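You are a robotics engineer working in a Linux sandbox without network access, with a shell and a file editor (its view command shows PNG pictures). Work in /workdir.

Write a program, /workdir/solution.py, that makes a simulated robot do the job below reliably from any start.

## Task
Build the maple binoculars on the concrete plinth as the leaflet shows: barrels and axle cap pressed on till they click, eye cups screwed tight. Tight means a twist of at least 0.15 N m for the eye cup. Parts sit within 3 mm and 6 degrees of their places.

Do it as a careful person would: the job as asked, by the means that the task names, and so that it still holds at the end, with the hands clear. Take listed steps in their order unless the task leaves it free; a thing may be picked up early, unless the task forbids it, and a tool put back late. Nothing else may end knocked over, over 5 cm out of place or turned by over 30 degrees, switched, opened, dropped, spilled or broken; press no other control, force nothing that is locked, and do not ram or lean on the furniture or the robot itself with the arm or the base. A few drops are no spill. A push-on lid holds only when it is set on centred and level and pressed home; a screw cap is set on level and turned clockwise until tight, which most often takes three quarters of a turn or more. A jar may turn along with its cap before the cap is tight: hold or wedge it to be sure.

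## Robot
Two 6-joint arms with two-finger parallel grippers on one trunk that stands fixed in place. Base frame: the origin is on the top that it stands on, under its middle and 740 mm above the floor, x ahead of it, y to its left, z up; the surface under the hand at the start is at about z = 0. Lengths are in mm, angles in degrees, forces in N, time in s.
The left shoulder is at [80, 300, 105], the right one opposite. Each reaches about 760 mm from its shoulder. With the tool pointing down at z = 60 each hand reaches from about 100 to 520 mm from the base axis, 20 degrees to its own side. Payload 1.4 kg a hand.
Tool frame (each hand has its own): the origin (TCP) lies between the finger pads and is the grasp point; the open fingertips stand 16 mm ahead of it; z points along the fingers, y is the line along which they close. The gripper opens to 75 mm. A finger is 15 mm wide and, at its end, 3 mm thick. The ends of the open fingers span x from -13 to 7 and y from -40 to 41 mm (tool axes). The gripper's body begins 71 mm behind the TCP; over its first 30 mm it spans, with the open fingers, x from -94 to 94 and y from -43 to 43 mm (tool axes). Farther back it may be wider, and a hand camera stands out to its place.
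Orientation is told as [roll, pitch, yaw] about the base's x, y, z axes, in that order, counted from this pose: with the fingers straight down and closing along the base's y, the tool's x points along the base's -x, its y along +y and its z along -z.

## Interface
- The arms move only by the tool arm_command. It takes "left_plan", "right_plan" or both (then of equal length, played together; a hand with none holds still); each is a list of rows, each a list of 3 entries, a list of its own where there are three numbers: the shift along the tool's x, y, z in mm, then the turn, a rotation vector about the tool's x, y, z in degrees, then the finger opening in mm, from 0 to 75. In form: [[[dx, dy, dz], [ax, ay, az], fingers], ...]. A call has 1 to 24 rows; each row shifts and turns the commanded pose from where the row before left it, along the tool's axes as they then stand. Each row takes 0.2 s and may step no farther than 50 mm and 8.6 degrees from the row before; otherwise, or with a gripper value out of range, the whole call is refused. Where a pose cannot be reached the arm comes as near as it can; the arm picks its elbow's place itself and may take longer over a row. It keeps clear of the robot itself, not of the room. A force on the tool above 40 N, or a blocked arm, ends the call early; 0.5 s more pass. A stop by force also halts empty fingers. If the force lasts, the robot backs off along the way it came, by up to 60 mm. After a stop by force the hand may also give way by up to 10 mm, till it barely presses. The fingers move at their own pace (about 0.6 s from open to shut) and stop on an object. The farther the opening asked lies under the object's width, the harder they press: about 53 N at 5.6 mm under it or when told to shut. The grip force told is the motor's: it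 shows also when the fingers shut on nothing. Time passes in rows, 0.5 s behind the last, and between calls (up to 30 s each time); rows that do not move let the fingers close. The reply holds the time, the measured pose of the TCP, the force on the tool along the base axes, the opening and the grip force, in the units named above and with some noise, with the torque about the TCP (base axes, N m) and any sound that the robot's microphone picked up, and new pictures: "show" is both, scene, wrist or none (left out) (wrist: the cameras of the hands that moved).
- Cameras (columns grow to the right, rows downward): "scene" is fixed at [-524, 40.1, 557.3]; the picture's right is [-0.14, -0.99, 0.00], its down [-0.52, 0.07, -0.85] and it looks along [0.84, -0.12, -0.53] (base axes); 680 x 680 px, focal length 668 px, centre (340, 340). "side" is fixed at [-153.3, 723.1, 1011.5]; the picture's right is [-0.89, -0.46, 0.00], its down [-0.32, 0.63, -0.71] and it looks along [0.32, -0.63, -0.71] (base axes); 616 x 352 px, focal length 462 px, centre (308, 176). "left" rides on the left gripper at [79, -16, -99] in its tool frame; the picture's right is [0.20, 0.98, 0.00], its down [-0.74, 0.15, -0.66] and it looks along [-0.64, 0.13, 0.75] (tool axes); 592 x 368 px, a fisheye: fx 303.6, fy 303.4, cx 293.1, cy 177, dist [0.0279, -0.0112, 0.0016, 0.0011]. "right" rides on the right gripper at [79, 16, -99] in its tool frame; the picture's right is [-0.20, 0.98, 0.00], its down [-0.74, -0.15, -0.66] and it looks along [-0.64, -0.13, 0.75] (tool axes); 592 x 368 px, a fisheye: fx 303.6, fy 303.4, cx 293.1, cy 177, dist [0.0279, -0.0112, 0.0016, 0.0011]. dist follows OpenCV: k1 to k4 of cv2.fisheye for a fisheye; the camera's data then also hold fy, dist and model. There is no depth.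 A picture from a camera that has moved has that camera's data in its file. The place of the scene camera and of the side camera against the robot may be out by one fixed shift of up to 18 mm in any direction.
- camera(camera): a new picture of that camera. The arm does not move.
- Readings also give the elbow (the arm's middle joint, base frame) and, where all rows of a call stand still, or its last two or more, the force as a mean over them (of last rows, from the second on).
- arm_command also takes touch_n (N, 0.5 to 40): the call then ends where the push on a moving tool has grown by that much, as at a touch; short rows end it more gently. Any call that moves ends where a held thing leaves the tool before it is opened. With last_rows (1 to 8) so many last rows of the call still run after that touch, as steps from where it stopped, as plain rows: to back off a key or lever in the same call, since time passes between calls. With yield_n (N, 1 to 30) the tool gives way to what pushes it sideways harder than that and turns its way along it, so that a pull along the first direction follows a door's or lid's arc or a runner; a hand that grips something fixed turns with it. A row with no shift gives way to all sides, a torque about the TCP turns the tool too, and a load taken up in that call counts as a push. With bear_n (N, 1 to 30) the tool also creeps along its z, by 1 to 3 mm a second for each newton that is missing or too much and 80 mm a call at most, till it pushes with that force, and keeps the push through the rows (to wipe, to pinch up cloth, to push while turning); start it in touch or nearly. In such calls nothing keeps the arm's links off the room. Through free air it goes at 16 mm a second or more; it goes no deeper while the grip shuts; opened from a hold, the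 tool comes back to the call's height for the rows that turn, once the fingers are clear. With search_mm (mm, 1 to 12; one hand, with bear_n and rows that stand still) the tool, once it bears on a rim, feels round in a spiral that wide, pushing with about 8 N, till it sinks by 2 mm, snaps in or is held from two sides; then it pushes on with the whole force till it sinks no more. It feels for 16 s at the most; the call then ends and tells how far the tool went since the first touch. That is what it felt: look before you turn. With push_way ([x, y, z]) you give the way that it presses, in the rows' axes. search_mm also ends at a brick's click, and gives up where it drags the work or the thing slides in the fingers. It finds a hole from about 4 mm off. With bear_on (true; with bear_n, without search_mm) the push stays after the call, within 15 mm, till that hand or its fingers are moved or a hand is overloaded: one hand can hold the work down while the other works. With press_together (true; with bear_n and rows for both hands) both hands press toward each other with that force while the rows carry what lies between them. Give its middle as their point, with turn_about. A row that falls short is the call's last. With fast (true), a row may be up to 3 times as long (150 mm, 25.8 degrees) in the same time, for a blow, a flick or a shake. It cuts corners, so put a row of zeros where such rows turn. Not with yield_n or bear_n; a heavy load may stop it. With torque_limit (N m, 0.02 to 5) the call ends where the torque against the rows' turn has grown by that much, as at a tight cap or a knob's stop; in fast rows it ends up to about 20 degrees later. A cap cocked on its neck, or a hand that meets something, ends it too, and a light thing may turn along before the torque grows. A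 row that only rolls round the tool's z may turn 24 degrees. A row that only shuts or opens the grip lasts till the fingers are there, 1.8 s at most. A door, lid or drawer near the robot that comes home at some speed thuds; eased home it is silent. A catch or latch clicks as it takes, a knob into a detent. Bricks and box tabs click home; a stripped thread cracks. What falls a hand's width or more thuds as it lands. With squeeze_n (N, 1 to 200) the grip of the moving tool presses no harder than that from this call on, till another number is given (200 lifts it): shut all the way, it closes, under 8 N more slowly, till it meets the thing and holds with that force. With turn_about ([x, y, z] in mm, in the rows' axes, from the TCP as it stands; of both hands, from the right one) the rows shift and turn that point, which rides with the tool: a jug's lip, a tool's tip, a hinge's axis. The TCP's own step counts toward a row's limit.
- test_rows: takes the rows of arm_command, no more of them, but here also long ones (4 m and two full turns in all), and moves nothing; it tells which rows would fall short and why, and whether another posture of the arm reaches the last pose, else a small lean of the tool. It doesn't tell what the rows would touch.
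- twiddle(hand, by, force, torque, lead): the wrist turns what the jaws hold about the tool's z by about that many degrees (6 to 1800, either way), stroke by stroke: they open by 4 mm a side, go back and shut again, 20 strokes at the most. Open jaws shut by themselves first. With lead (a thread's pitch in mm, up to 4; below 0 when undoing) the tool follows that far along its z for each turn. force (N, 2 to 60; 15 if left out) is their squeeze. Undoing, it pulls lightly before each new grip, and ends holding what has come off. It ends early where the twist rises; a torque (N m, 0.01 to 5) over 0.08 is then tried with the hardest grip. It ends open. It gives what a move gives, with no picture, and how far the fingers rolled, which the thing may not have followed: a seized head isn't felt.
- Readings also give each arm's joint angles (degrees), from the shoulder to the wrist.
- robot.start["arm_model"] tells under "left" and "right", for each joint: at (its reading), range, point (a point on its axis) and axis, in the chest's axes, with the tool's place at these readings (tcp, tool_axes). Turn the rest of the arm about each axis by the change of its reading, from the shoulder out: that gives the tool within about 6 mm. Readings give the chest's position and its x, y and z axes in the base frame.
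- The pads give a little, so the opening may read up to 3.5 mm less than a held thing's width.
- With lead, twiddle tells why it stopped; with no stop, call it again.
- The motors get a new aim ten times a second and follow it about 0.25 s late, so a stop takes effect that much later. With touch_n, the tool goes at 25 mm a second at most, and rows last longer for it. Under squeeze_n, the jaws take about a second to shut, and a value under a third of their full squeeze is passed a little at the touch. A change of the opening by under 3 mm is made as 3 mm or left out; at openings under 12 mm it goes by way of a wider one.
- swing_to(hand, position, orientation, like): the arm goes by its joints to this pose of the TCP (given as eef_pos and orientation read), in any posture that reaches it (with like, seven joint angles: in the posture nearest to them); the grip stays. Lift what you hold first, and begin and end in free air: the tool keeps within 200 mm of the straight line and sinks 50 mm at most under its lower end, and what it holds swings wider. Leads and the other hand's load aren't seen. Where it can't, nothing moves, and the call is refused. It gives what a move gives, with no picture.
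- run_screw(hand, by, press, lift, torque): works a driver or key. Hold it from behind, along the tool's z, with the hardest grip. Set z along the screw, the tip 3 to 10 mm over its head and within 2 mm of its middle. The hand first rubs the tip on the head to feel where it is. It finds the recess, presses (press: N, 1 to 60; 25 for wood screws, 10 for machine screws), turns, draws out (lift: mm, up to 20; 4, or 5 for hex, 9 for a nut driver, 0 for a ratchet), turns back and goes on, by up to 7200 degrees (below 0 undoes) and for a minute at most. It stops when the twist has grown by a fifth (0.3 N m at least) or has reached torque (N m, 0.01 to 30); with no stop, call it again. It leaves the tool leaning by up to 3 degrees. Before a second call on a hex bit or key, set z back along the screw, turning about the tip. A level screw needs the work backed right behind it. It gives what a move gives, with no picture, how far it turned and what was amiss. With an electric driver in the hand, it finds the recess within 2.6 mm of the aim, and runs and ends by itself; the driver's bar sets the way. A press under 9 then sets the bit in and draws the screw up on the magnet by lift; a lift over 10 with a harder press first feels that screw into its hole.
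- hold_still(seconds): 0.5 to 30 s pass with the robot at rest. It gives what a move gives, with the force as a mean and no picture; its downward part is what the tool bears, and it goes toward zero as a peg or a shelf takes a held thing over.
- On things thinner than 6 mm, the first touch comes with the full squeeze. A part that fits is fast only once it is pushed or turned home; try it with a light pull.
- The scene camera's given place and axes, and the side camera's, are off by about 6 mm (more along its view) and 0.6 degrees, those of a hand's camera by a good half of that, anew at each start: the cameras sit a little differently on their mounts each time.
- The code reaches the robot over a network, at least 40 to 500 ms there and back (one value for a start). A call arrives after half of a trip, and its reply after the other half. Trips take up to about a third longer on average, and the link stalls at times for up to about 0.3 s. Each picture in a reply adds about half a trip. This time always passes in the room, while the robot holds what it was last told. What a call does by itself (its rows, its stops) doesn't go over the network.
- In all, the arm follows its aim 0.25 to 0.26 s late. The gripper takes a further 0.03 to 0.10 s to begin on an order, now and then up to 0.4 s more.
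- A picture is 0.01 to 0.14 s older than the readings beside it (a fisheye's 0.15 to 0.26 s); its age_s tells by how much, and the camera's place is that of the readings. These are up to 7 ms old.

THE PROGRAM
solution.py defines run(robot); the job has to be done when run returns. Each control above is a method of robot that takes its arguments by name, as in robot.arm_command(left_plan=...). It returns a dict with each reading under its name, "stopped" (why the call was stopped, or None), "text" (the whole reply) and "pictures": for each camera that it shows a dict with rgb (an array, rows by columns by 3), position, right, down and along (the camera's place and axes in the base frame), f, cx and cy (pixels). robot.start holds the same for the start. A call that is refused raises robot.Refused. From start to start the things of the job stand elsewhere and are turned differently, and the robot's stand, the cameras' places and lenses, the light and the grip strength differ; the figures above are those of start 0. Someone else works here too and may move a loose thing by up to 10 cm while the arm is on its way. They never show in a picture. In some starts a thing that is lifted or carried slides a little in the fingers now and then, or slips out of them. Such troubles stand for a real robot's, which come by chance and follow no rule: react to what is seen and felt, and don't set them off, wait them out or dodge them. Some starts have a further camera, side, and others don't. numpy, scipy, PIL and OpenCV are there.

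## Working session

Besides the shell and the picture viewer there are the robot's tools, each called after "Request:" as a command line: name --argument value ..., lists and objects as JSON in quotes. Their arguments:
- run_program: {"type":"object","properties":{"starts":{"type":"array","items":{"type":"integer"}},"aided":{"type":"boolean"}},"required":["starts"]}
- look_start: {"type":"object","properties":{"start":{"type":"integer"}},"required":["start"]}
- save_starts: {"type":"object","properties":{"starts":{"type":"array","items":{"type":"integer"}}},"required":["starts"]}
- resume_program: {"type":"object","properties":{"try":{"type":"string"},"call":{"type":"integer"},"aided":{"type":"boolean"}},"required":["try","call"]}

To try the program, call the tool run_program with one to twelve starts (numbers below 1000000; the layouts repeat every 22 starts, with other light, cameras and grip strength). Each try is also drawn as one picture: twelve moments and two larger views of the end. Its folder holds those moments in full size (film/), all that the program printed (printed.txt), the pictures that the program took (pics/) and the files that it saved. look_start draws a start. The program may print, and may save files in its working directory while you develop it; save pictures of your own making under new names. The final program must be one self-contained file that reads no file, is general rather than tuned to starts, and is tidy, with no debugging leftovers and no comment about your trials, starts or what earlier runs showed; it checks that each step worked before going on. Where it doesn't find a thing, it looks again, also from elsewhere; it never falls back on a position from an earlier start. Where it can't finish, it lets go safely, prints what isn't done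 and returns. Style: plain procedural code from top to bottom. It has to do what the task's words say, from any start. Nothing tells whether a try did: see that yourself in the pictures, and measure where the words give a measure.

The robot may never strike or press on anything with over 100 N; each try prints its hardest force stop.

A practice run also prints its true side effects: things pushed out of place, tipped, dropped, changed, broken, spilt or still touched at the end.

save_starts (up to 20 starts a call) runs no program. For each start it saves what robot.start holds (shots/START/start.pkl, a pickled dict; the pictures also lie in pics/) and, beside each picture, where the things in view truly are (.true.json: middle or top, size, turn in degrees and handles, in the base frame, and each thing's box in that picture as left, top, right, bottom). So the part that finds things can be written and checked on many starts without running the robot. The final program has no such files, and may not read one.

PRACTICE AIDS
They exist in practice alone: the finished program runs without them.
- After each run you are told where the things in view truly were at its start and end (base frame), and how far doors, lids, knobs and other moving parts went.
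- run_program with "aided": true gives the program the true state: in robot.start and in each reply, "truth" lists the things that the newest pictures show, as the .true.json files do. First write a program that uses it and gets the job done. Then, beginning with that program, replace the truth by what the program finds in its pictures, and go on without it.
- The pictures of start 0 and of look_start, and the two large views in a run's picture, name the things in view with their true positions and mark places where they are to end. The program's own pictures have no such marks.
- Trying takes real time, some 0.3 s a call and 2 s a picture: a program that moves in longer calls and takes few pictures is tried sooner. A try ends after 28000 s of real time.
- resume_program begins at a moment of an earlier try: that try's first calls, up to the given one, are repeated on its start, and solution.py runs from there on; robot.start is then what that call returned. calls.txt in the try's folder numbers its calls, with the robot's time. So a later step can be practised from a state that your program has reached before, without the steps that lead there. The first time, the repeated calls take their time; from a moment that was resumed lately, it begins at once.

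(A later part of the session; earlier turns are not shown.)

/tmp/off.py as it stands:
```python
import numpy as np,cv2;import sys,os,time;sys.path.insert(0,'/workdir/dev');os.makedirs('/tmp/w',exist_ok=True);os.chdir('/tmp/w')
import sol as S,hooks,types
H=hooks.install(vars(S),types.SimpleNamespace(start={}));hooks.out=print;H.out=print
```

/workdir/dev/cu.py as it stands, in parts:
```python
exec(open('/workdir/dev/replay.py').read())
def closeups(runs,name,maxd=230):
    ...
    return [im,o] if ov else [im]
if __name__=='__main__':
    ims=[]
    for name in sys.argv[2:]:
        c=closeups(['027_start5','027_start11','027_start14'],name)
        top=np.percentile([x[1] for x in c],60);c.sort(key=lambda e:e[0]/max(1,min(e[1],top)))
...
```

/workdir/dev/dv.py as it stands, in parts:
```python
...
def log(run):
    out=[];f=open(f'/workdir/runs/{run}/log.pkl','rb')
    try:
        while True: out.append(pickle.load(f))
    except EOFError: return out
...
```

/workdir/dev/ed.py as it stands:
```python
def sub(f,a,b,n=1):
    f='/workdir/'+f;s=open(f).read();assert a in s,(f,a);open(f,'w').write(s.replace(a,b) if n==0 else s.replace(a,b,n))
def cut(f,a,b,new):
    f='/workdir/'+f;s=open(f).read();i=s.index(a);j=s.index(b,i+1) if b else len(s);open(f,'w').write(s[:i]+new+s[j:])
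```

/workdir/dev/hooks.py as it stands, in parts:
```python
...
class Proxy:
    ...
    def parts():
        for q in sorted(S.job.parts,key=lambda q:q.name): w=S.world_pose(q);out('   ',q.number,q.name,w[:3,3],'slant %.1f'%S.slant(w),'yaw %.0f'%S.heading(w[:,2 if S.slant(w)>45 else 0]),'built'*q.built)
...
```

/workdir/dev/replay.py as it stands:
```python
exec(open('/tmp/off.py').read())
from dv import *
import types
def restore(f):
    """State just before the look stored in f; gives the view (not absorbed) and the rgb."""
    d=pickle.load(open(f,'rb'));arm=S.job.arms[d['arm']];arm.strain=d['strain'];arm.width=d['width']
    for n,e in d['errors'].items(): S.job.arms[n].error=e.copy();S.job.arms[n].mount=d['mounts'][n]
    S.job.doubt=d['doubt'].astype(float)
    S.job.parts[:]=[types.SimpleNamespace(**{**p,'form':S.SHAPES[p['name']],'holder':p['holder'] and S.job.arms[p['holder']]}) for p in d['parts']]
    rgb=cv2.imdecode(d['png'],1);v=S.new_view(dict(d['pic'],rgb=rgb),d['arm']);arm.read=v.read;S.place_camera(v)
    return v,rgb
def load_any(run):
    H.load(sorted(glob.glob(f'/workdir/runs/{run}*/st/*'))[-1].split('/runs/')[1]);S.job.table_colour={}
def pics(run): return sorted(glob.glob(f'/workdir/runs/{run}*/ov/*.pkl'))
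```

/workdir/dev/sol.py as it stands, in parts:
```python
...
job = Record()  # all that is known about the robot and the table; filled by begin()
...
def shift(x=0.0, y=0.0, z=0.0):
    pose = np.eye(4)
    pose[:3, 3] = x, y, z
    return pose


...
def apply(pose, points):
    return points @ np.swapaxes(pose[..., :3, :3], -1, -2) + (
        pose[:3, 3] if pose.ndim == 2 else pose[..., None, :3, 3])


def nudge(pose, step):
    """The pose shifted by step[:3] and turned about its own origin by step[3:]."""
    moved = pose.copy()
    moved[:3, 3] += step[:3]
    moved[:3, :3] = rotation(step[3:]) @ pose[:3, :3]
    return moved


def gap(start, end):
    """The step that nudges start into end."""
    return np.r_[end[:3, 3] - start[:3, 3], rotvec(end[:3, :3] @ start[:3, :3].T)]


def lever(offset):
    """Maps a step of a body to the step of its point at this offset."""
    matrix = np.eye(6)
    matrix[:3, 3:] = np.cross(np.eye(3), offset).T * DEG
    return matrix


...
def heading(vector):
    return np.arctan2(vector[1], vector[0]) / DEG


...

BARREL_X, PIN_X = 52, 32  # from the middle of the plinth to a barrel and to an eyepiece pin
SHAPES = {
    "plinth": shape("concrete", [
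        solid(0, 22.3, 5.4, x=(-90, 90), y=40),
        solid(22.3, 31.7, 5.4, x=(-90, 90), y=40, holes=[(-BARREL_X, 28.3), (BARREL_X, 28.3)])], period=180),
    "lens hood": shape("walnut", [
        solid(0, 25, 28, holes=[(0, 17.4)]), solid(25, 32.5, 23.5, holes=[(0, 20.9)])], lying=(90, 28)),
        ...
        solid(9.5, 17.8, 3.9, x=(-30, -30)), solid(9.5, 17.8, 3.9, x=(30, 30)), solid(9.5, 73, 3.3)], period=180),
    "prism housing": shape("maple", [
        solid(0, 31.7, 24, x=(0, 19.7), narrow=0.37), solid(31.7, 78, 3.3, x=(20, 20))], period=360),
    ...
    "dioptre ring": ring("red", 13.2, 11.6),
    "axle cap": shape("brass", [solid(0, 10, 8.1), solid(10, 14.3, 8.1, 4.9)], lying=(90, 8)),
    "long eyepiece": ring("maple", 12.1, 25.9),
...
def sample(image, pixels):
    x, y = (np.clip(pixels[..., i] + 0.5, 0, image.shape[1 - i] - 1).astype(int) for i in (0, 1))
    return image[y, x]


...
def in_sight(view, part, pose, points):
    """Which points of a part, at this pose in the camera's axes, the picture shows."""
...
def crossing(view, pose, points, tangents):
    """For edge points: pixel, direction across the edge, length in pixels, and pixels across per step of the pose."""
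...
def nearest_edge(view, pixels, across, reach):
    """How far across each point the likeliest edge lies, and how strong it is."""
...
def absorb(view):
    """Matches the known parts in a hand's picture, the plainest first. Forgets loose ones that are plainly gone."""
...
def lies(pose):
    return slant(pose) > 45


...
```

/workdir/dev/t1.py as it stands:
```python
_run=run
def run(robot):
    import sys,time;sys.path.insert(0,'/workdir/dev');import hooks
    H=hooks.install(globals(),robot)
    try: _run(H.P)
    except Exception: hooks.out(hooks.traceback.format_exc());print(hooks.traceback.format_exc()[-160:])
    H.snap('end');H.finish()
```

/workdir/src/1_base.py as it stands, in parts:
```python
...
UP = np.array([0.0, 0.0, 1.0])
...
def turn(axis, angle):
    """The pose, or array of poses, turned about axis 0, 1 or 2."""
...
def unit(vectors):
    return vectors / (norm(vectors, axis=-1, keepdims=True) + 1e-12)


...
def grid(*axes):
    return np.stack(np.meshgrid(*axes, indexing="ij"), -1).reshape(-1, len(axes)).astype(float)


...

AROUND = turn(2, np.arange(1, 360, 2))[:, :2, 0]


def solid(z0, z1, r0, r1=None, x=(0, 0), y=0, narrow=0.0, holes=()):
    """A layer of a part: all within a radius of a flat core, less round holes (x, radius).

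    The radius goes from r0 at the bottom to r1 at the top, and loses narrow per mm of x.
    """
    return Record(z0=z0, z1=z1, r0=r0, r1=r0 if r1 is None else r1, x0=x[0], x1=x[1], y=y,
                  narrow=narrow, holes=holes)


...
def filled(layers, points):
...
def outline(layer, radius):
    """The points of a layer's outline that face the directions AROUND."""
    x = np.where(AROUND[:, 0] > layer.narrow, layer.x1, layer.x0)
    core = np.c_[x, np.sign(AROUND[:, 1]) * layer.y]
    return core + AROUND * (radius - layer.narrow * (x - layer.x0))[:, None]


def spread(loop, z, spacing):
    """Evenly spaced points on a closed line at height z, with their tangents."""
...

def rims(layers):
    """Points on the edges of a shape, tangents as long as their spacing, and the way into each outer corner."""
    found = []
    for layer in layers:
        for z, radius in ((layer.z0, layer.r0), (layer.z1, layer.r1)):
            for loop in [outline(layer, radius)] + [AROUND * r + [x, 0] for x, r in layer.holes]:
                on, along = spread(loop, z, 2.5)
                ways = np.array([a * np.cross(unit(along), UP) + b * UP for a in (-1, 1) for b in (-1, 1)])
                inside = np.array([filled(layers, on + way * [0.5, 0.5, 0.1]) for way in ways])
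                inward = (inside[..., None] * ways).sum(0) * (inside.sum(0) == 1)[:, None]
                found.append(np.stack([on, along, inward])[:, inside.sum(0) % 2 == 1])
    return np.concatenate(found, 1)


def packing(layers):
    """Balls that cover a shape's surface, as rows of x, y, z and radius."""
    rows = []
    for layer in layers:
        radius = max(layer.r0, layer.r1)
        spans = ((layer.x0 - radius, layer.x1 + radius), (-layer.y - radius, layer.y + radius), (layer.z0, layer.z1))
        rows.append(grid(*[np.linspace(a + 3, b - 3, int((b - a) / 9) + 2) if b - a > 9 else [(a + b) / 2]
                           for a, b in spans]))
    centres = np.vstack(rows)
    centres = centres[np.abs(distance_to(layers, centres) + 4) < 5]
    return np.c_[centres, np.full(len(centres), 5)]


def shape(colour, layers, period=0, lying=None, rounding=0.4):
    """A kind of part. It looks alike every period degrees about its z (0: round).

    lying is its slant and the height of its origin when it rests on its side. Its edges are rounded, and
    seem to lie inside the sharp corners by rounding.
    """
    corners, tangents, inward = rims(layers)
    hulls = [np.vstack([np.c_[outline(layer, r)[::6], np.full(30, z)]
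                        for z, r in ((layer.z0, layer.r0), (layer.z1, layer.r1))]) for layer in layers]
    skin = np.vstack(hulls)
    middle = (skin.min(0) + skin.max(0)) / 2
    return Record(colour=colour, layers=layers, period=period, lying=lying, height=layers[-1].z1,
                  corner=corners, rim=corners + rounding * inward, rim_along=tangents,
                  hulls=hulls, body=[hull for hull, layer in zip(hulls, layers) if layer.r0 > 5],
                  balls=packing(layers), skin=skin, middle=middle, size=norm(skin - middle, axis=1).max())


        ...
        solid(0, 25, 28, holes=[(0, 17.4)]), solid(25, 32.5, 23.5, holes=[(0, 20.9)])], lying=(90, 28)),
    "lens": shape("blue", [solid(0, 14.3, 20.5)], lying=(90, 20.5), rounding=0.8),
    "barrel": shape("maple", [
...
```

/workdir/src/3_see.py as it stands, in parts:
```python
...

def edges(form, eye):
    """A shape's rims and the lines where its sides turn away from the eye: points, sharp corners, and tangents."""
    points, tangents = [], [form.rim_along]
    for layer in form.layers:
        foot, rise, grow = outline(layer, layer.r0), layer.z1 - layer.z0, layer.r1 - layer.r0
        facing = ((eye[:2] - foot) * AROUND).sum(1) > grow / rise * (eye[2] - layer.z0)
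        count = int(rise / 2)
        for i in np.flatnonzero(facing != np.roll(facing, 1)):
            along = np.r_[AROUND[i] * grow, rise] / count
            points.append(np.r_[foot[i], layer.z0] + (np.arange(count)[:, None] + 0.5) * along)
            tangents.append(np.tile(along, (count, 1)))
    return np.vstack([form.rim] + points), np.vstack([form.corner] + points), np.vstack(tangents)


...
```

View /workdir/v/b.png

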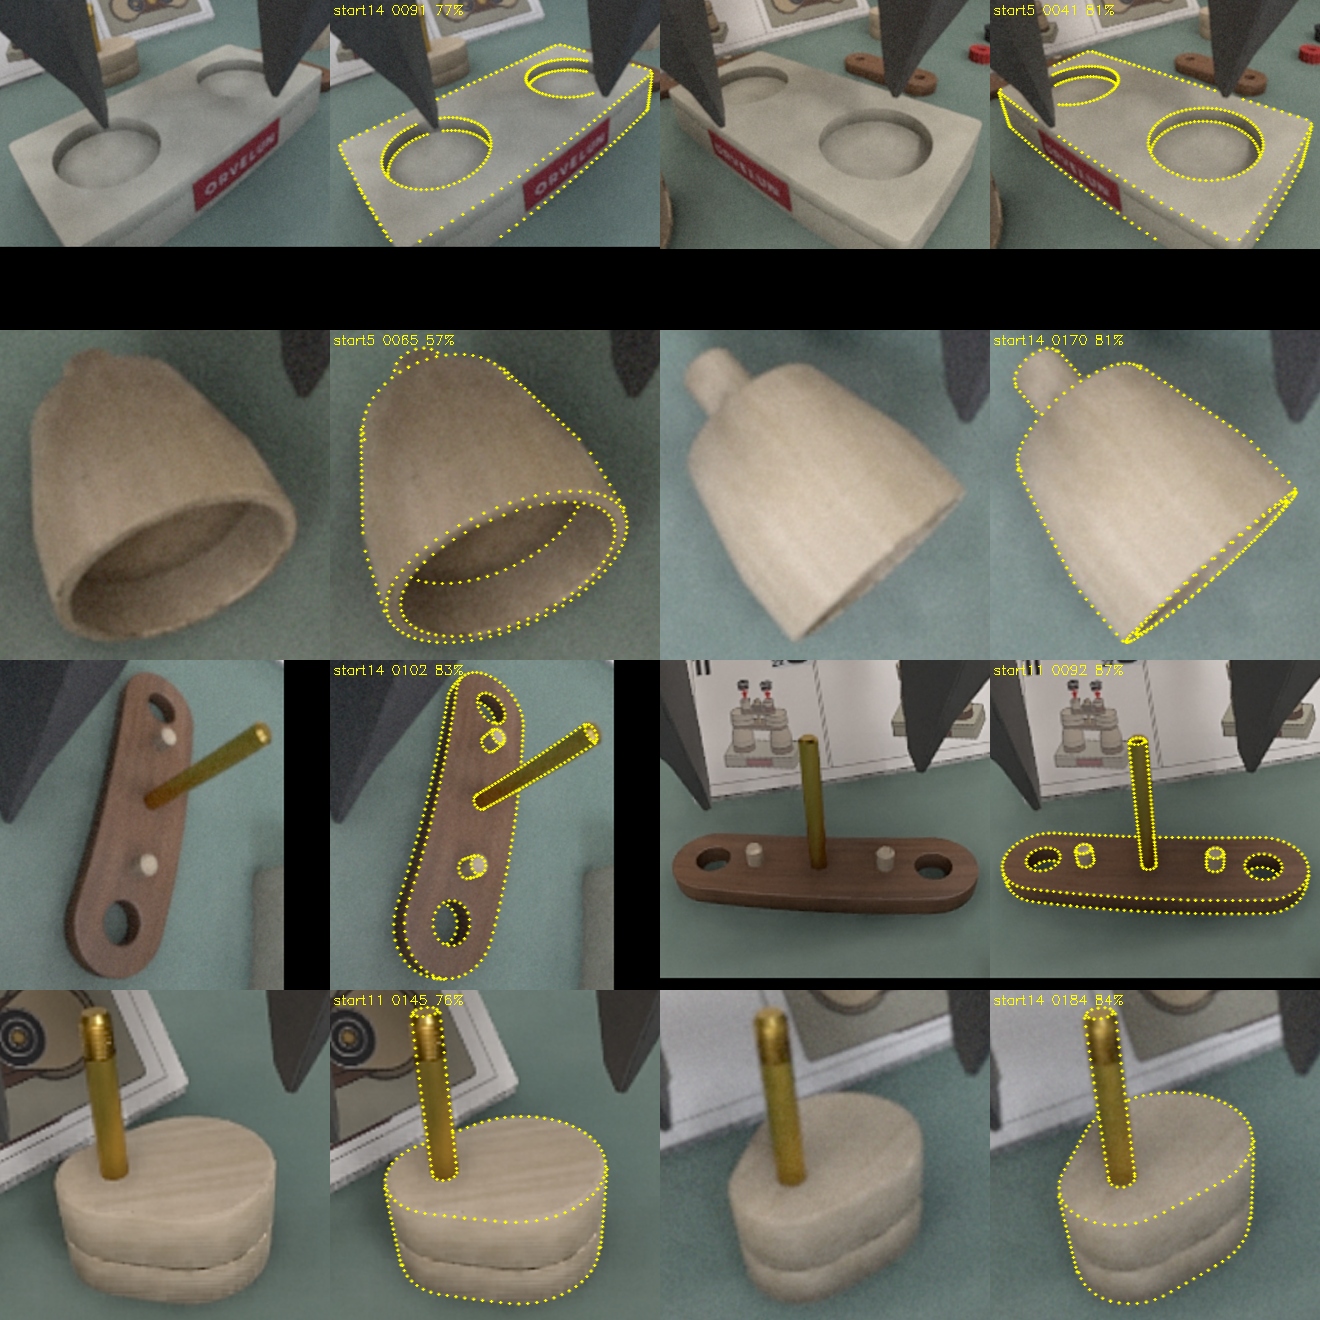

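View /workdir/v/a.png

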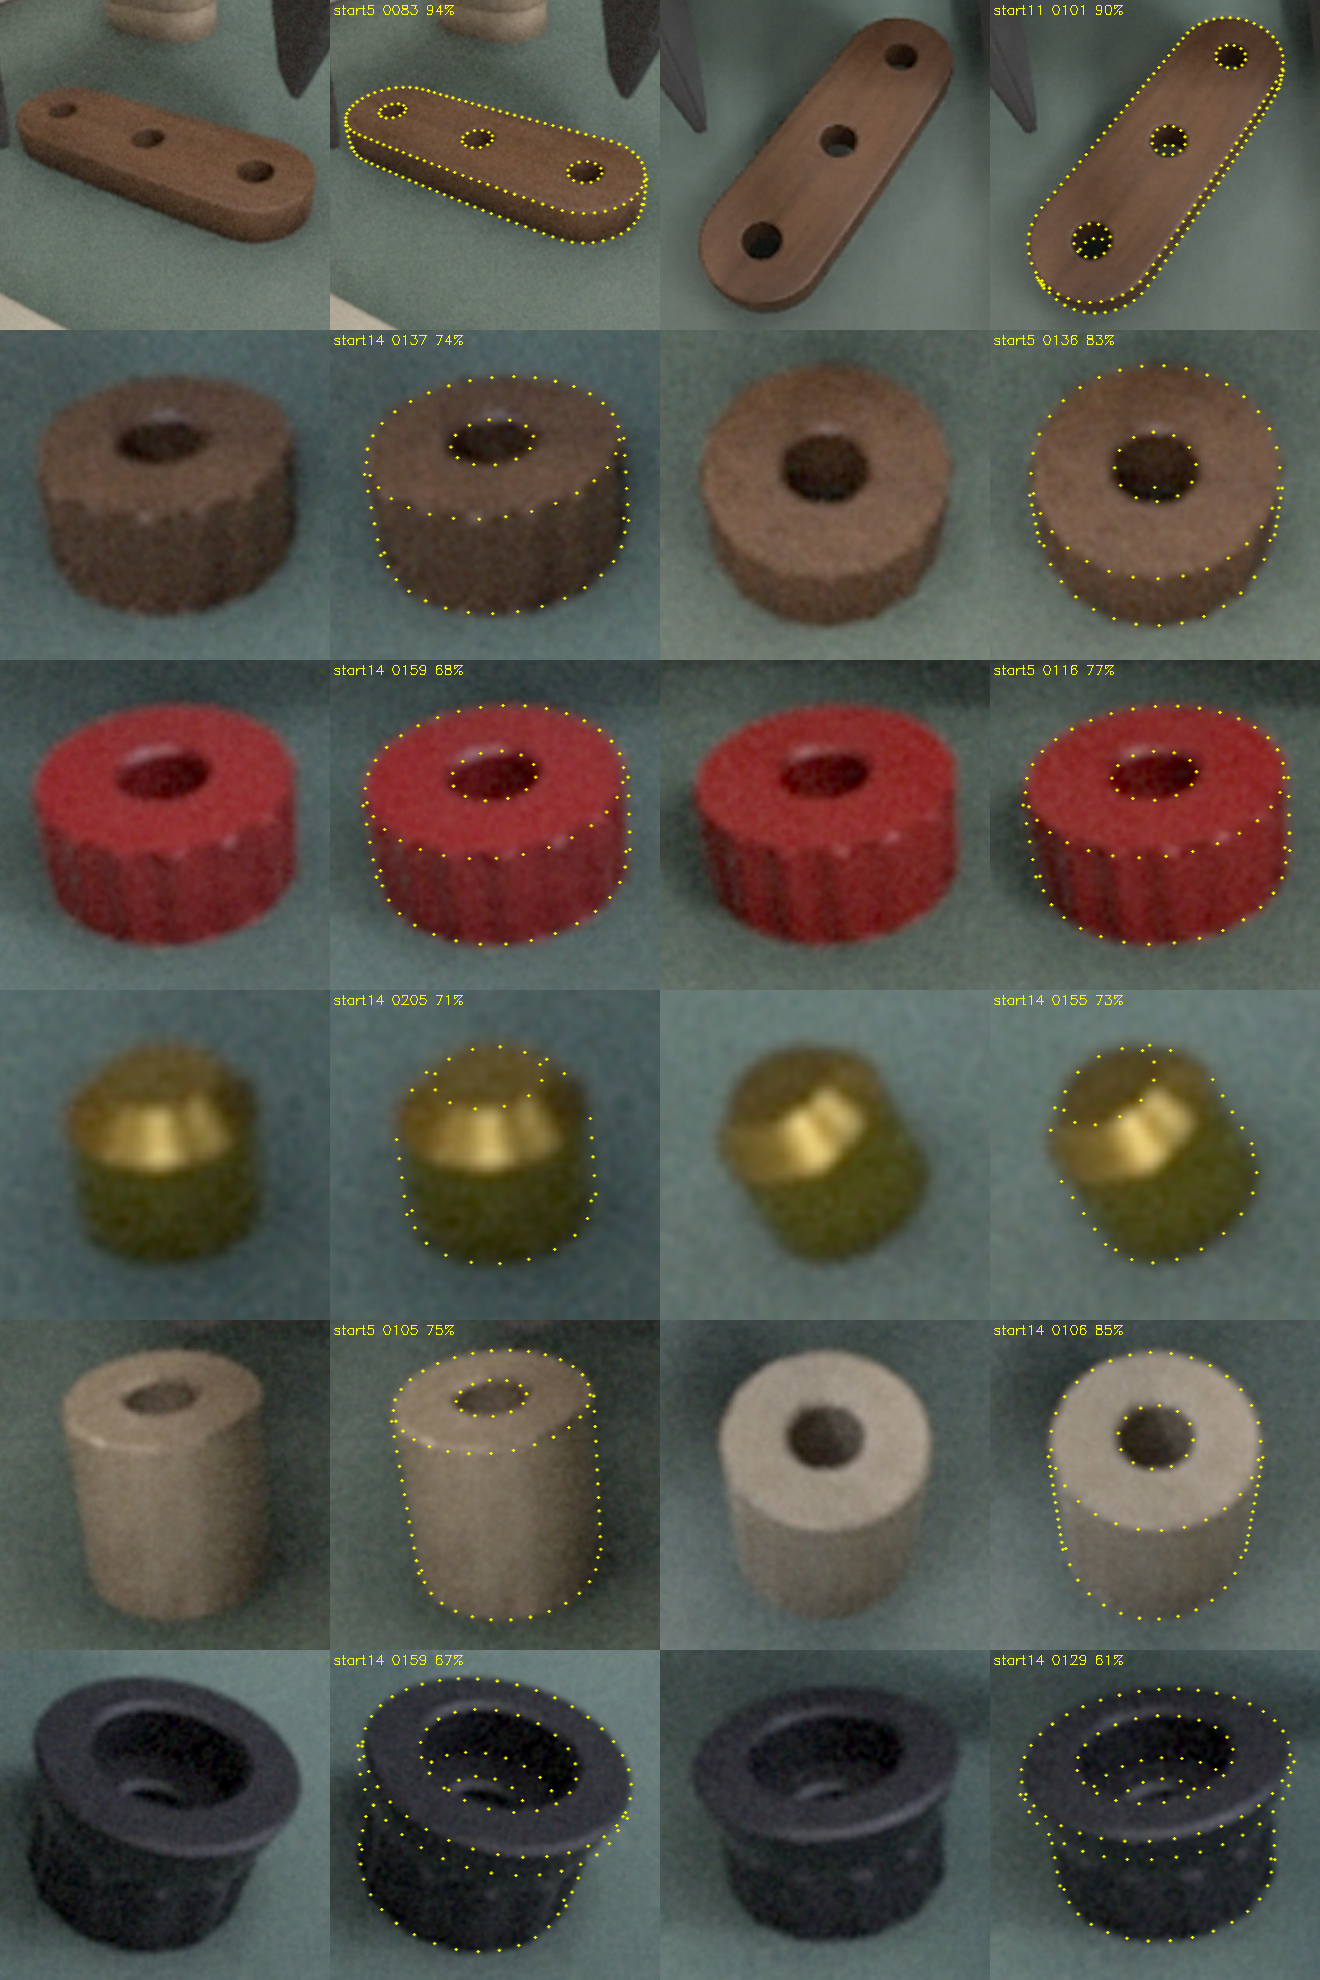

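```bash
cd /workdir; cat dev/ed.py; cat build.py; cp -r src /tmp/src_bak1; python3 - <<'EOF'
import sys;sys.path.insert(0,'dev')
from ed import *
f='src/1_base.py'
sub(f,'''def solid(z0, z1, r0, r1=None, x=(0, 0), y=0, narrow=0.0, holes=()):
    """A layer of a part: all within a radius of a flat core, less round holes (x, radius).

    The radius goes from r0 at the bottom to r1 at the top, and loses narrow per mm of x.
    """
    return Record(z0=z0, z1=z1, r0=r0, r1=r0 if r1 is None else r1, x0=x[0], x1=x[1], y=y,
                  narrow=narrow, holes=holes)
''','''def solid(z0, z1, r0, r1=None, x=(0, 0), y=0, narrow=0.0, holes=(), fillets=(1, 1)):
    """A layer of a part: all within a radius of a flat core, less round holes (x, radius).

    The radius goes from r0 at the bottom to r1 at the top, and loses narrow per mm of x.
    The outer edges at the bottom and at the top are rounded by fillets.
    """
    return Record(z0=z0, z1=z1, r0=r0, r1=r0 if r1 is None else r1, x0=x[0], x1=x[1], y=y,
                  narrow=narrow, holes=holes, fillets=fillets)
''')
cut(f,'def rims(layers):','def packing(','''def rims(layers):
    """Points on a shape's edges, tangents as long as their spacing, and for outer corners the faces' normals and fillet."""
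    found = []
    for layer in layers:
        for z, radius, fillet in zip((layer.z0, layer.z1), (layer.r0, layer.r1), layer.fillets):
            for loop, rounding in [(outline(layer, radius), fillet)] + [(AROUND * r + [x, 0], HOLE_FILLET) for x, r in layer.holes]:
                on, along = spread(loop, z, 2.5)
                faces = np.stack([np.cross(unit(along), UP), np.tile(UP, (len(on), 1))], 1)
                signs = grid((-1, 1), (-1, 1))
                inside = np.array([filled(layers, on - (sign * [0.5, 0.1]) @ faces) for sign in signs]).T
                faces *= (inside @ signs * (inside.sum(1, keepdims=True) == 1))[..., None]
                edge = inside.sum(1) % 2 == 1
                found.append((on[edge], along[edge], faces[edge], np.full((edge.sum(), 1), rounding)))
    return [np.concatenate(column) for column in zip(*found)]


''')
cut(f,'def shape(colour','    hulls = [np.vstack','''def shape(colour, layers, period=0, lying=None):
    """A kind of part. It looks alike every period degrees about its z (0: round).

    lying is its slant and the height of its origin when it rests on its side.
    """
''')
sub(f,'''                  corner=corners, rim=corners + rounding * inward, rim_along=tangents,
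                  hulls=hulls, body''','''                  rims=rims(layers), hulls=hulls, body''')
sub(f,'AROUND = turn(2, np.arange(1, 360, 2))[:, :2, 0]\n','AROUND = turn(2, np.arange(1, 360, 2))[:, :2, 0]\nHOLE_FILLET = 0.8\n')
sub(f,', lying=(90, 20.5), rounding=0.8)',', lying=(90, 20.5))')
f='src/3_see.py'
cut(f,'def edges(form, eye):','    for layer in form.layers:\n        foot','''def edges(form, eye):
    """A shape's rims and the lines where its sides turn away from the eye: points, sharp corners, and tangents.

    The tangents' length is the points' weight. It is less where two faces meet in view, as there the light decides.
    """
    corners, along, faces, fillets = form.rims
    towards = ((eye - corners)[:, None] * faces).sum(-1, keepdims=True)
    against_sky = towards.prod(1) < 0
    normals = unit((np.where(against_sky[:, None], np.abs(towards[:, ::-1]), 1) * faces).sum(1))
    rim = corners + fillets * (normals - faces.sum(1))
    points, tangents = [], [along * np.where(against_sky, 1, 0.4)]
''')
sub(f,'np.vstack([form.rim] + points), np.vstack([form.corner] + points)','np.vstack([rim] + points), np.vstack([corners] + points)')
EOF
grep -n "\.rim\b\|\.corner\b\|rim_along" src/*.py dev/hooks.py dev/dv.py; ./build.py dev/t1.py
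```

```text
def sub(f,a,b,n=1):
    f='/workdir/'+f;s=open(f).read();assert a in s,(f,a);open(f,'w').write(s.replace(a,b) if n==0 else s.replace(a,b,n))
def cut(f,a,b,new):
    f='/workdir/'+f;s=open(f).read();i=s.index(a);j=s.index(b,i+1) if b else len(s);open(f,'w').write(s[:i]+new+s[j:])
#!/usr/bin/env python3
# usage: build.py [devtail.py]  -> solution.py (and dev/sol.py without the tail)
import glob,sys
src=''.join(open(f).read() for f in sorted(glob.glob('/workdir/src/[0-9]*.py')))
open('/workdir/dev/sol.py','w').write(src)
if len(sys.argv)>1:
    if sys.argv[1]=='final': open('/workdir/solution.py','w').write(src)
    else: open('/workdir/solution.py','w').write(src+''.join('\n\n'+open(f).read() for f in sys.argv[1:]))
print(len(src.split('\n')),'lines')
2225 lines
```

```bash
cd /workdir; cat > dev/ba5.py <<'EOF'
exec(open('/workdir/dev/replay.py').read())
from scipy.linalg import block_diag
solid=S.solid
# name: (value, prior sigma)
D0=dict(
 pl_x=(95,.1),pl_y=(45.3,1),pl_r=(5.4,2),pl_h=(32,.5),pl_z=(22.3,1),pl_hole=(28.5,1),BX=(52,.3),pl_f0=(2,2),pl_f1=(2,2),hf=(.8,1),
 ho_r=(28,.4),ho_z=(25.5,1),ho_h=(33,.4),ho_c=(23.5,1),ho_i=(17.4,1),ho_j=(20.9,1),ho_f0=(1,1),ho_f1=(1,1),ho_f2=(1,1),
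 le_r=(20.5,.4),le_h=(15,.4),le_f0=(2,2),le_f1=(2,2),
 ba_r0=(28,.5),ba_r1=(28,.5),ba_z1=(18.2,3),ba_r2=(21.6,1),ba_z2=(53,1),ba_p=(7.9,1),ba_h=(75,.4),ba_i=(24,1),ba_zi=(15.7,1),ba_f0=(1,1),ba_f1=(1,1),ba_f2=(1,1),
 br_r=(20.7,.4),br_z=(10,1),br_i=(8.1,1),br_dx=(30,1),br_dr=(3.9,1),br_dz=(17.8,1),br_a=(3.3,1),br_h=(74,.4),br_f0=(1,1),br_f1=(1,1),br_f2=(1,1),br_f3=(1,1),
 hs_r=(24,.4),hs_x=(19.7,1),hs_n=(.37,.05),hs_z=(32,1),hs_px=(20,1),hs_p=(3.3,1),hs_h=(78,.4),hs_f0=(1,1),hs_f1=(1,1),hs_f2=(2,2),
 yo_r=(15,.4),yo_h=(11,.4),PX=(32,.5),yo_i=(3.8,1),yo_f0=(1,1),yo_f1=(1,1),
 fo_r=(13.3,.4),fo_h=(13,.4),di_r=(13.3,.4),di_h=(12,.4),ri_i=(3.8,1),ri_f0=(1,1),ri_f1=(1,1),
 ey_r=(12,.4),ey_l=(26,.4),ey_s=(14,.4),ey_f0=(1,1),ey_f1=(1,1),
 ca_r=(8.1,1),ca_z=(10,1),ca_t=(4.9,1),ca_h=(14.5,1),ca_f0=(1,1),ca_f1=(.5,.5),
 cu_r=(13,1),cu_z=(11,1),cu_n=(11.5,1),cu_z2=(16.5,1),cu_R=(15.5,.4),cu_h=(18,.4),cu_i=(4.1,1),cu_j=(8.4,1),cu_f0=(1,1),cu_f1=(.8,1),
)
def layers(name,d):
    d=types.SimpleNamespace(**d);S.HOLE_FILLET=d.hf
    if name=='plinth': k=dict(x=(d.pl_r-d.pl_x,d.pl_x-d.pl_r),y=d.pl_y-d.pl_r,fillets=(d.pl_f0,d.pl_f1));return [solid(0,d.pl_z,d.pl_r,**k),solid(d.pl_z,d.pl_h,d.pl_r,holes=[(-d.BX,d.pl_hole),(d.BX,d.pl_hole)],**k)]
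    if name=='lens hood': return [solid(0,d.ho_z,d.ho_r,holes=[(0,d.ho_i)],fillets=(d.ho_f0,d.ho_f1)),solid(d.ho_z,d.ho_h,d.ho_c,holes=[(0,d.ho_j)],fillets=(0,d.ho_f2))]
    if name=='lens': return [solid(0,d.le_h,d.le_r,fillets=(d.le_f0,d.le_f1))]
    if name=='barrel':
        m=d.ba_r0+(d.ba_r1-d.ba_r0)*d.ba_zi/d.ba_z1
        return [solid(0,d.ba_zi,d.ba_r0,m,holes=[(0,d.ba_i)],fillets=(d.ba_f0,0)),solid(d.ba_zi,d.ba_z1,m,d.ba_r1),solid(d.ba_z1,d.ba_z2,d.ba_r1,d.ba_r2,fillets=(0,d.ba_f1)),solid(d.ba_z2,d.ba_h,d.ba_p,fillets=(0,d.ba_f2))]
    if name=='bridge': return [solid(0,d.br_z,d.br_r,x=(-d.BX,d.BX),holes=[(-d.BX,d.br_i),(d.BX,d.br_i)],fillets=(d.br_f0,d.br_f1))]+[solid(d.br_z,d.br_dz,d.br_dr,x=(x,x),fillets=(0,d.br_f2)) for x in(-d.br_dx,d.br_dx)]+[solid(d.br_z,d.br_h,d.br_a,fillets=(0,d.br_f3))]
    if name=='prism housing': return [solid(0,d.hs_z,d.hs_r,x=(0,d.hs_x),narrow=d.hs_n,fillets=(d.hs_f0,d.hs_f1)),solid(d.hs_z,d.hs_h,d.hs_p,x=(d.hs_px,d.hs_px),fillets=(0,d.hs_f2))]
    if name=='yoke': return [solid(0,d.yo_h,d.yo_r,x=(-d.PX,d.PX),holes=[(x,d.yo_i) for x in(-d.PX,0,d.PX)],fillets=(d.yo_f0,d.yo_f1))]
    if 'ring' in name: r,h=(d.fo_r,d.fo_h) if name[0]=='f' else (d.di_r,d.di_h);return [solid(0,h,r,holes=[(0,d.ri_i)],fillets=(d.ri_f0,d.ri_f1))]
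    if 'eyepiece' in name: return [solid(0,d.ey_l if name[0]=='l' else d.ey_s,d.ey_r,holes=[(0,d.ri_i)],fillets=(d.ey_f0,d.ey_f1))]
    if name=='axle cap': return [solid(0,d.ca_z,d.ca_r,fillets=(d.ca_f0,0)),solid(d.ca_z,d.ca_h,d.ca_r,d.ca_t,fillets=(0,d.ca_f1))]
    if name=='eye cup': return [solid(0,d.cu_z,d.cu_r,holes=[(0,d.cu_i)],fillets=(d.cu_f0,d.cu_f0)),solid(d.cu_z,d.cu_z2,d.cu_n,d.cu_R,holes=[(0,d.cu_j)]),solid(d.cu_z2,d.cu_h,d.cu_R,holes=[(0,d.cu_j)],fillets=(0,d.cu_f1))]
def light(name,d):
    L=layers(name,d);return types.SimpleNamespace(layers=L,rims=S.rims(L))
KEYS=list(D0)
def forms(d):
    F={};V={}
    for name,old in S.SHAPES.items():
        F[name]=S.shape(old.colour,layers(name,d),old.period,old.lying);V[name]=[];base=repr(layers(name,d))
        for i,k in enumerate(KEYS):
            e={**d,k:d[k]+1e-5}
            if k=='hf' or repr(layers(name,e))!=base: V[name].append((i,light(name,e)))
    return F,V
def load(runs,power=.5):
    data=[]
    for run in runs:
        load_any(run);final=[types.SimpleNamespace(**vars(p)) for p in S.job.parts];err={n:a.error.copy() for n,a in S.job.arms.items()};arms=S.job.arms;views=[];dbt=S.job.doubt.copy()
        for f in pics(run):
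            v,rgb=restore(f)
            S.job.parts[:]=[types.SimpleNamespace(**vars(p)) for p in final];S.job.doubt=dbt.copy()
            for n in err: arms[n].error=err[n].copy()
            S.job.surveyed=False;S.absorb(v)
            v.tone=cv2.GaussianBlur((rgb.astype(np.float32)+6)**power*(100**(.5-power))*.5/power,(0,0),0.5);v.f=f;v.prior=v.pose.copy();v.colours=None;v.err=v.arm.error.copy()
            if v.seen: views.append(v)
        for p in final:
            if not S.lies(p.pose): p.pose=S.shift(*p.pose[:2,3])@S.turn(2,S.heading(p.pose[:,0]))
        data.append(types.SimpleNamespace(run=run,parts=final,views=views))
    return data
def step(data,d,reach,maxd=330,fixed=False):
    F,V=forms(d);n=len(KEYS)
    for g in data:
        for p in g.parts: p.form=F[p.name];p.i=n;n+=6
        for v in g.views: v.i=n;n+=6
    A=np.zeros((n,n));b=np.zeros(n);stats=[]
    for i,k in enumerate(KEYS): s=1e-3 if fixed else D0[k][1];A[i,i]+=1/s**2;b[i]+=0 if fixed else (D0[k][0]-d[k])/s**2
    for g in data:
        S.job.parts[:]=g.parts
        for p in g.parts: A[p.i:p.i+6,p.i:p.i+6]+=np.diag([1/9]*6 if S.lies(p.pose) else [1/9,1/9,1e6,1e6,1e6,1/9])
        for v in g.views:
            W=np.array([1/4]*3+[1/.25]*3);sl=slice(v.i,v.i+6);A[sl,sl]+=np.diag(W);b[sl]+=W*S.gap(v.pose,v.prior);v.arm.error=v.err
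            for p in g.parts:
                if p.number not in v.seen: continue
                pose=S.inv(v.pose)@p.pose;eye=S.inv(pose)[:3,3];dist=S.norm(S.apply(pose,p.form.middle))
                if dist>maxd*1.5: continue
                P,C,T=S.edges(p.form,eye);keep=S.in_sight(v,p,pose,C)
                if keep.sum()<10: continue
                px,ac,ln,by=S.crossing(v,pose,P[keep],T[keep]);off,st=S.nearest_edge(v,px,ac,reach)
                w=np.minimum(ln/3,1)*np.clip((st-.12)/.5,0,1)/.4**2/(1+(off/(reach/3))**2)*.25
                R=block_diag(v.pose[:3,:3].T,v.pose[:3,:3].T);Jp=by@R;Jc=-Jp@S.lever(p.pose[:3,3]-v.pose[:3,3]);idx=[];Jd=[]
                if dist<maxd and not fixed:
                    for i,f in V[p.name]:
                        P2=S.edges(f,eye)[0]
                        if len(P2)==len(P): idx.append(i);Jd.append(np.clip((((P2-P)[keep]@pose[:3,:3].T)*by[:,:3]).sum(1)/1e-5,-30,30))
                else: w=w*(1 if fixed else .3)
                J=np.column_stack(Jd+[Jp,Jc]);idx=np.r_[idx,p.i:p.i+6,v.i:v.i+6].astype(int)
                A[np.ix_(idx,idx)]+=J.T*w@J;b[idx]+=J.T@(w*off)
                g1=S.sample(v.tone,px+2*ac).mean(1)/S.sample(v.tone,px-2*ac).mean(1)
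                stats.append((p.name,dist,off,w,2*np.log(g1),ln,st))
    Ci=np.linalg.inv(A);x=Ci@b
    for g in data:
        for o in g.parts+g.views: o.pose=S.nudge(o.pose,x[o.i:o.i+6])
    d={k:d[k]+x[i] for i,k in enumerate(KEYS)}
    o,w,c=(np.concatenate([s[i] for s in stats]) for i in(2,3,4))
    print('reach',reach,'rms %.3f'%np.sqrt((w*o*o).sum()/w.sum()),'W %.0f'%w.sum(),'bias/contrast %.3f'%((w*o*c).sum()/(w*c*c).sum()),flush=True)
    return d,np.sqrt(np.diag(Ci)[:len(KEYS)]),stats
def report(d,sg):
    line='';last=''
    for k,s in zip(KEYS,sg):
        if k[:3]!=last and '_' in k: line+='\n';last=k[:3]
        line+=' %s %.2f'%(k,d[k])+('(%.1f)'%s if s>.15 else '')
    print(line)
if __name__=='__main__':
    data=load(['027_start5','027_start11','027_start14'],float(sys.argv[1]));d={k:v[0] for k,v in D0.items()}
    for r in (2.5,2): d,sg,st=step(data,d,r,fixed=True)
    for r in (2.5,2,2,1.5,1.5,1.5,1.5,1.5): d,sg,st=step(data,d,r,230)
    report(d,sg);pickle.dump(d,open('/workdir/dev/dims%s.pkl'%sys.argv[1],'wb'))
    for name in S.SHAPES:
        s=[x for x in st if x[0]==name and x[1]<230]
        if s: o,w,ln,sg=(np.concatenate([x[i] for x in s]) for i in(2,3,5,6));print(name,len(s),'rms %.2f'%np.sqrt((w*o*o).sum()/w.sum()),'share %.2f'%(ln[(abs(o)<.7)&(sg>.2)].sum()/ln.sum()))
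EOF
export OMP_NUM_THREADS=1; (time python3 dev/ba5.py 0.5 > /tmp/a1 2>&1) 2>/tmp/t1 & python3 dev/ba5.py 1 > /tmp/a2 2>&1; wait; cat /tmp/a1 /tmp/a2 /tmp/t1
```

```text
/workdir/dev/sol.py:543: RuntimeWarning: divide by zero encountered in divide
  along = np.r_[AROUND[i] * grow, rise] / count
/workdir/dev/sol.py:543: RuntimeWarning: invalid value encountered in divide
  along = np.r_[AROUND[i] * grow, rise] / count
reach 2.5 rms 0.579 W 86896 bias/contrast -0.112
reach 2 rms 0.448 W 87987 bias/contrast -0.129
reach 2.5 rms 0.500 W 53088 bias/contrast -0.105
reach 2 rms 0.377 W 54301 bias/contrast -0.083
reach 2 rms 0.363 W 55488 bias/contrast -0.087
reach 1.5 rms 0.313 W 51027 bias/contrast -0.076
reach 1.5 rms 0.310 W 51366 bias/contrast -0.074
reach 1.5 rms 0.306 W 51579 bias/contrast -0.072
reach 1.5 rms 0.304 W 51837 bias/contrast -0.070
reach 1.5 rms 0.301 W 52191 bias/contrast -0.071

 pl_x 94.99 pl_y 44.93 pl_r 3.97(0.2) pl_h 31.38 pl_z 22.03 pl_hole 28.46 BX 52.03 pl_f0 -0.35(0.2) pl_f1 -0.75 hf -0.13
 ho_r 27.82 ho_z 24.67 ho_h 32.08 ho_c 23.20 ho_i 18.01 ho_j 21.12 ho_f0 0.23 ho_f1 -0.47 ho_f2 -0.83
 le_r 20.42 le_h 13.25 le_f0 1.25 le_f1 -0.81
 ba_r0 27.97 ba_r1 28.12 ba_z1 19.33(0.3) ba_r2 21.80 ba_z2 52.29 ba_p 8.09 ba_h 74.19 ba_i 24.62 ba_zi 14.90 ba_f0 0.08 ba_f1 1.75 ba_f2 1.38(0.2)
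 br_r 20.84 br_z 8.97 br_i 8.57 br_dx 30.10 br_dr 3.89 br_dz 17.13 br_a 3.54 br_h 74.17 br_f0 0.53 br_f1 0.19 br_f2 -0.80(0.2) br_f3 2.51(0.3)
 hs_r 23.97 hs_x 19.87 hs_n 0.37 hs_z 31.43 hs_px 19.93 hs_p 3.56 hs_h 78.40 hs_f0 0.18(0.2) hs_f1 0.97 hs_f2 2.90(0.2)
 yo_r 14.90 yo_h 10.23 PX 31.92 yo_i 4.45 yo_f0 0.81 yo_f1 0.32
 fo_r 13.10 fo_h 12.38
 di_r 13.10 di_h 11.30
 ri_i 4.32 ri_f0 0.57 ri_f1 -0.11
 ey_r 11.97 ey_l 25.19 ey_s 13.32 ey_f0 0.22 ey_f1 -0.26
 ca_r 7.50 ca_z 10.20(0.6) ca_t 4.84(0.2) ca_h 13.89(0.2) ca_f0 0.17(0.3) ca_f1 0.64(0.5)
 cu_r 13.16 cu_z 10.19 cu_n 11.52 cu_z2 14.97(0.2) cu_R 15.48 cu_h 17.00 cu_i 4.59 cu_j 8.93 cu_f0 0.52 cu_f1 0.12
plinth 29 rms 0.23 share 0.90
lens hood 57 rms 0.33 share 0.78
lens 45 rms 0.27 share 0.93
barrel 53 rms 0.31 share 0.82
bridge 29 rms 0.30 share 0.87
prism housing 22 rms 0.29 share 0.87
yoke 25 rms 0.26 share 0.94
focus ring 15 rms 0.30 share 0.90
dioptre ring 31 rms 0.30 share 0.90
axle cap 6 rms 0.30 share 0.89
long eyepiece 32 rms 0.30 share 0.90
short eyepiece 4 rms 0.26 share 0.94
eye cup 51 rms 0.34 share 0.80
/workdir/dev/sol.py:543: RuntimeWarning: divide by zero encountered in divide
  along = np.r_[AROUND[i] * grow, rise] / count
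/workdir/dev/sol.py:543: RuntimeWarning: invalid value encountered in divide
  along = np.r_[AROUND[i] * grow, rise] / count
reach 2.5 rms 0.566 W 82233 bias/contrast 0.013
reach 2 rms 0.420 W 85389 bias/contrast -0.014
reach 2.5 rms 0.477 W 49711 bias/contrast 0.001
reach 2 rms 0.346 W 51715 bias/contrast -0.012
reach 2 rms 0.330 W 52953 bias/contrast -0.019
reach 1.5 rms 0.284 W 49297 bias/contrast -0.019
reach 1.5 rms 0.280 W 49680 bias/contrast -0.019
reach 1.5 rms 0.278 W 49853 bias/contrast -0.019
reach 1.5 rms 0.277 W 49930 bias/contrast -0.019
reach 1.5 rms 0.276 W 50037 bias/contrast -0.018

 pl_x 94.93 pl_y 44.89 pl_r 4.07(0.2) pl_h 31.60 pl_z 22.11 pl_hole 28.46 BX 52.01 pl_f0 0.05(0.2) pl_f1 -0.47 hf -0.00
 ho_r 27.84 ho_z 24.95 ho_h 32.39 ho_c 23.15 ho_i 18.02 ho_j 21.20 ho_f0 0.47 ho_f1 -0.47 ho_f2 -0.81
 le_r 20.47 le_h 13.54 le_f0 1.38 le_f1 -0.56
 ba_r0 27.91 ba_r1 28.04 ba_z1 19.35(0.3) ba_r2 21.73 ba_z2 52.21 ba_p 8.01 ba_h 73.95 ba_i 24.62 ba_zi 14.91 ba_f0 0.17 ba_f1 1.66 ba_f2 1.02(0.2)
 br_r 20.81 br_z 9.27 br_i 8.63 br_dx 30.07 br_dr 3.83 br_dz 17.39 br_a 3.75 br_h 74.25 br_f0 0.53 br_f1 0.12 br_f2 -0.68(0.2) br_f3 2.20(0.3)
 hs_r 23.92 hs_x 19.87 hs_n 0.37 hs_z 31.56 hs_px 19.94 hs_p 3.73 hs_h 78.59 hs_f0 0.30(0.2) hs_f1 0.98 hs_f2 2.93(0.2)
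 yo_r 14.88 yo_h 10.47 PX 31.93 yo_i 4.54 yo_f0 0.78 yo_f1 0.34
 fo_r 13.14 fo_h 12.60
 di_r 13.10 di_h 11.61
 ri_i 4.42 ri_f0 0.51 ri_f1 -0.02
 ey_r 11.93 ey_l 25.41 ey_s 13.42 ey_f0 0.44 ey_f1 -0.16
 ca_r 7.72 ca_z 10.28(0.6) ca_t 5.05(0.2) ca_h 14.06(0.2) ca_f0 0.42(0.3) ca_f1 0.66(0.5)
 cu_r 13.20 cu_z 10.28 cu_n 12.17(0.2) cu_z2 15.19(0.3) cu_R 15.44 cu_h 17.19 cu_i 4.66 cu_j 8.96 cu_f0 0.64 cu_f1 -0.07
plinth 29 rms 0.21 share 0.89
lens hood 57 rms 0.31 share 0.76
lens 45 rms 0.26 share 0.92
barrel 53 rms 0.30 share 0.81
bridge 29 rms 0.26 share 0.91
prism housing 23 rms 0.27 share 0.88
yoke 25 rms 0.23 share 0.95
focus ring 15 rms 0.29 share 0.90
dioptre ring 31 rms 0.26 share 0.92
axle cap 6 rms 0.25 share 0.91
long eyepiece 32 rms 0.29 share 0.89
short eyepiece 5 rms 0.26 share 0.92
eye cup 51 rms 0.30 share 0.72

real	1m4.970s
user	1m1.260s
sys	0m2.410s
```

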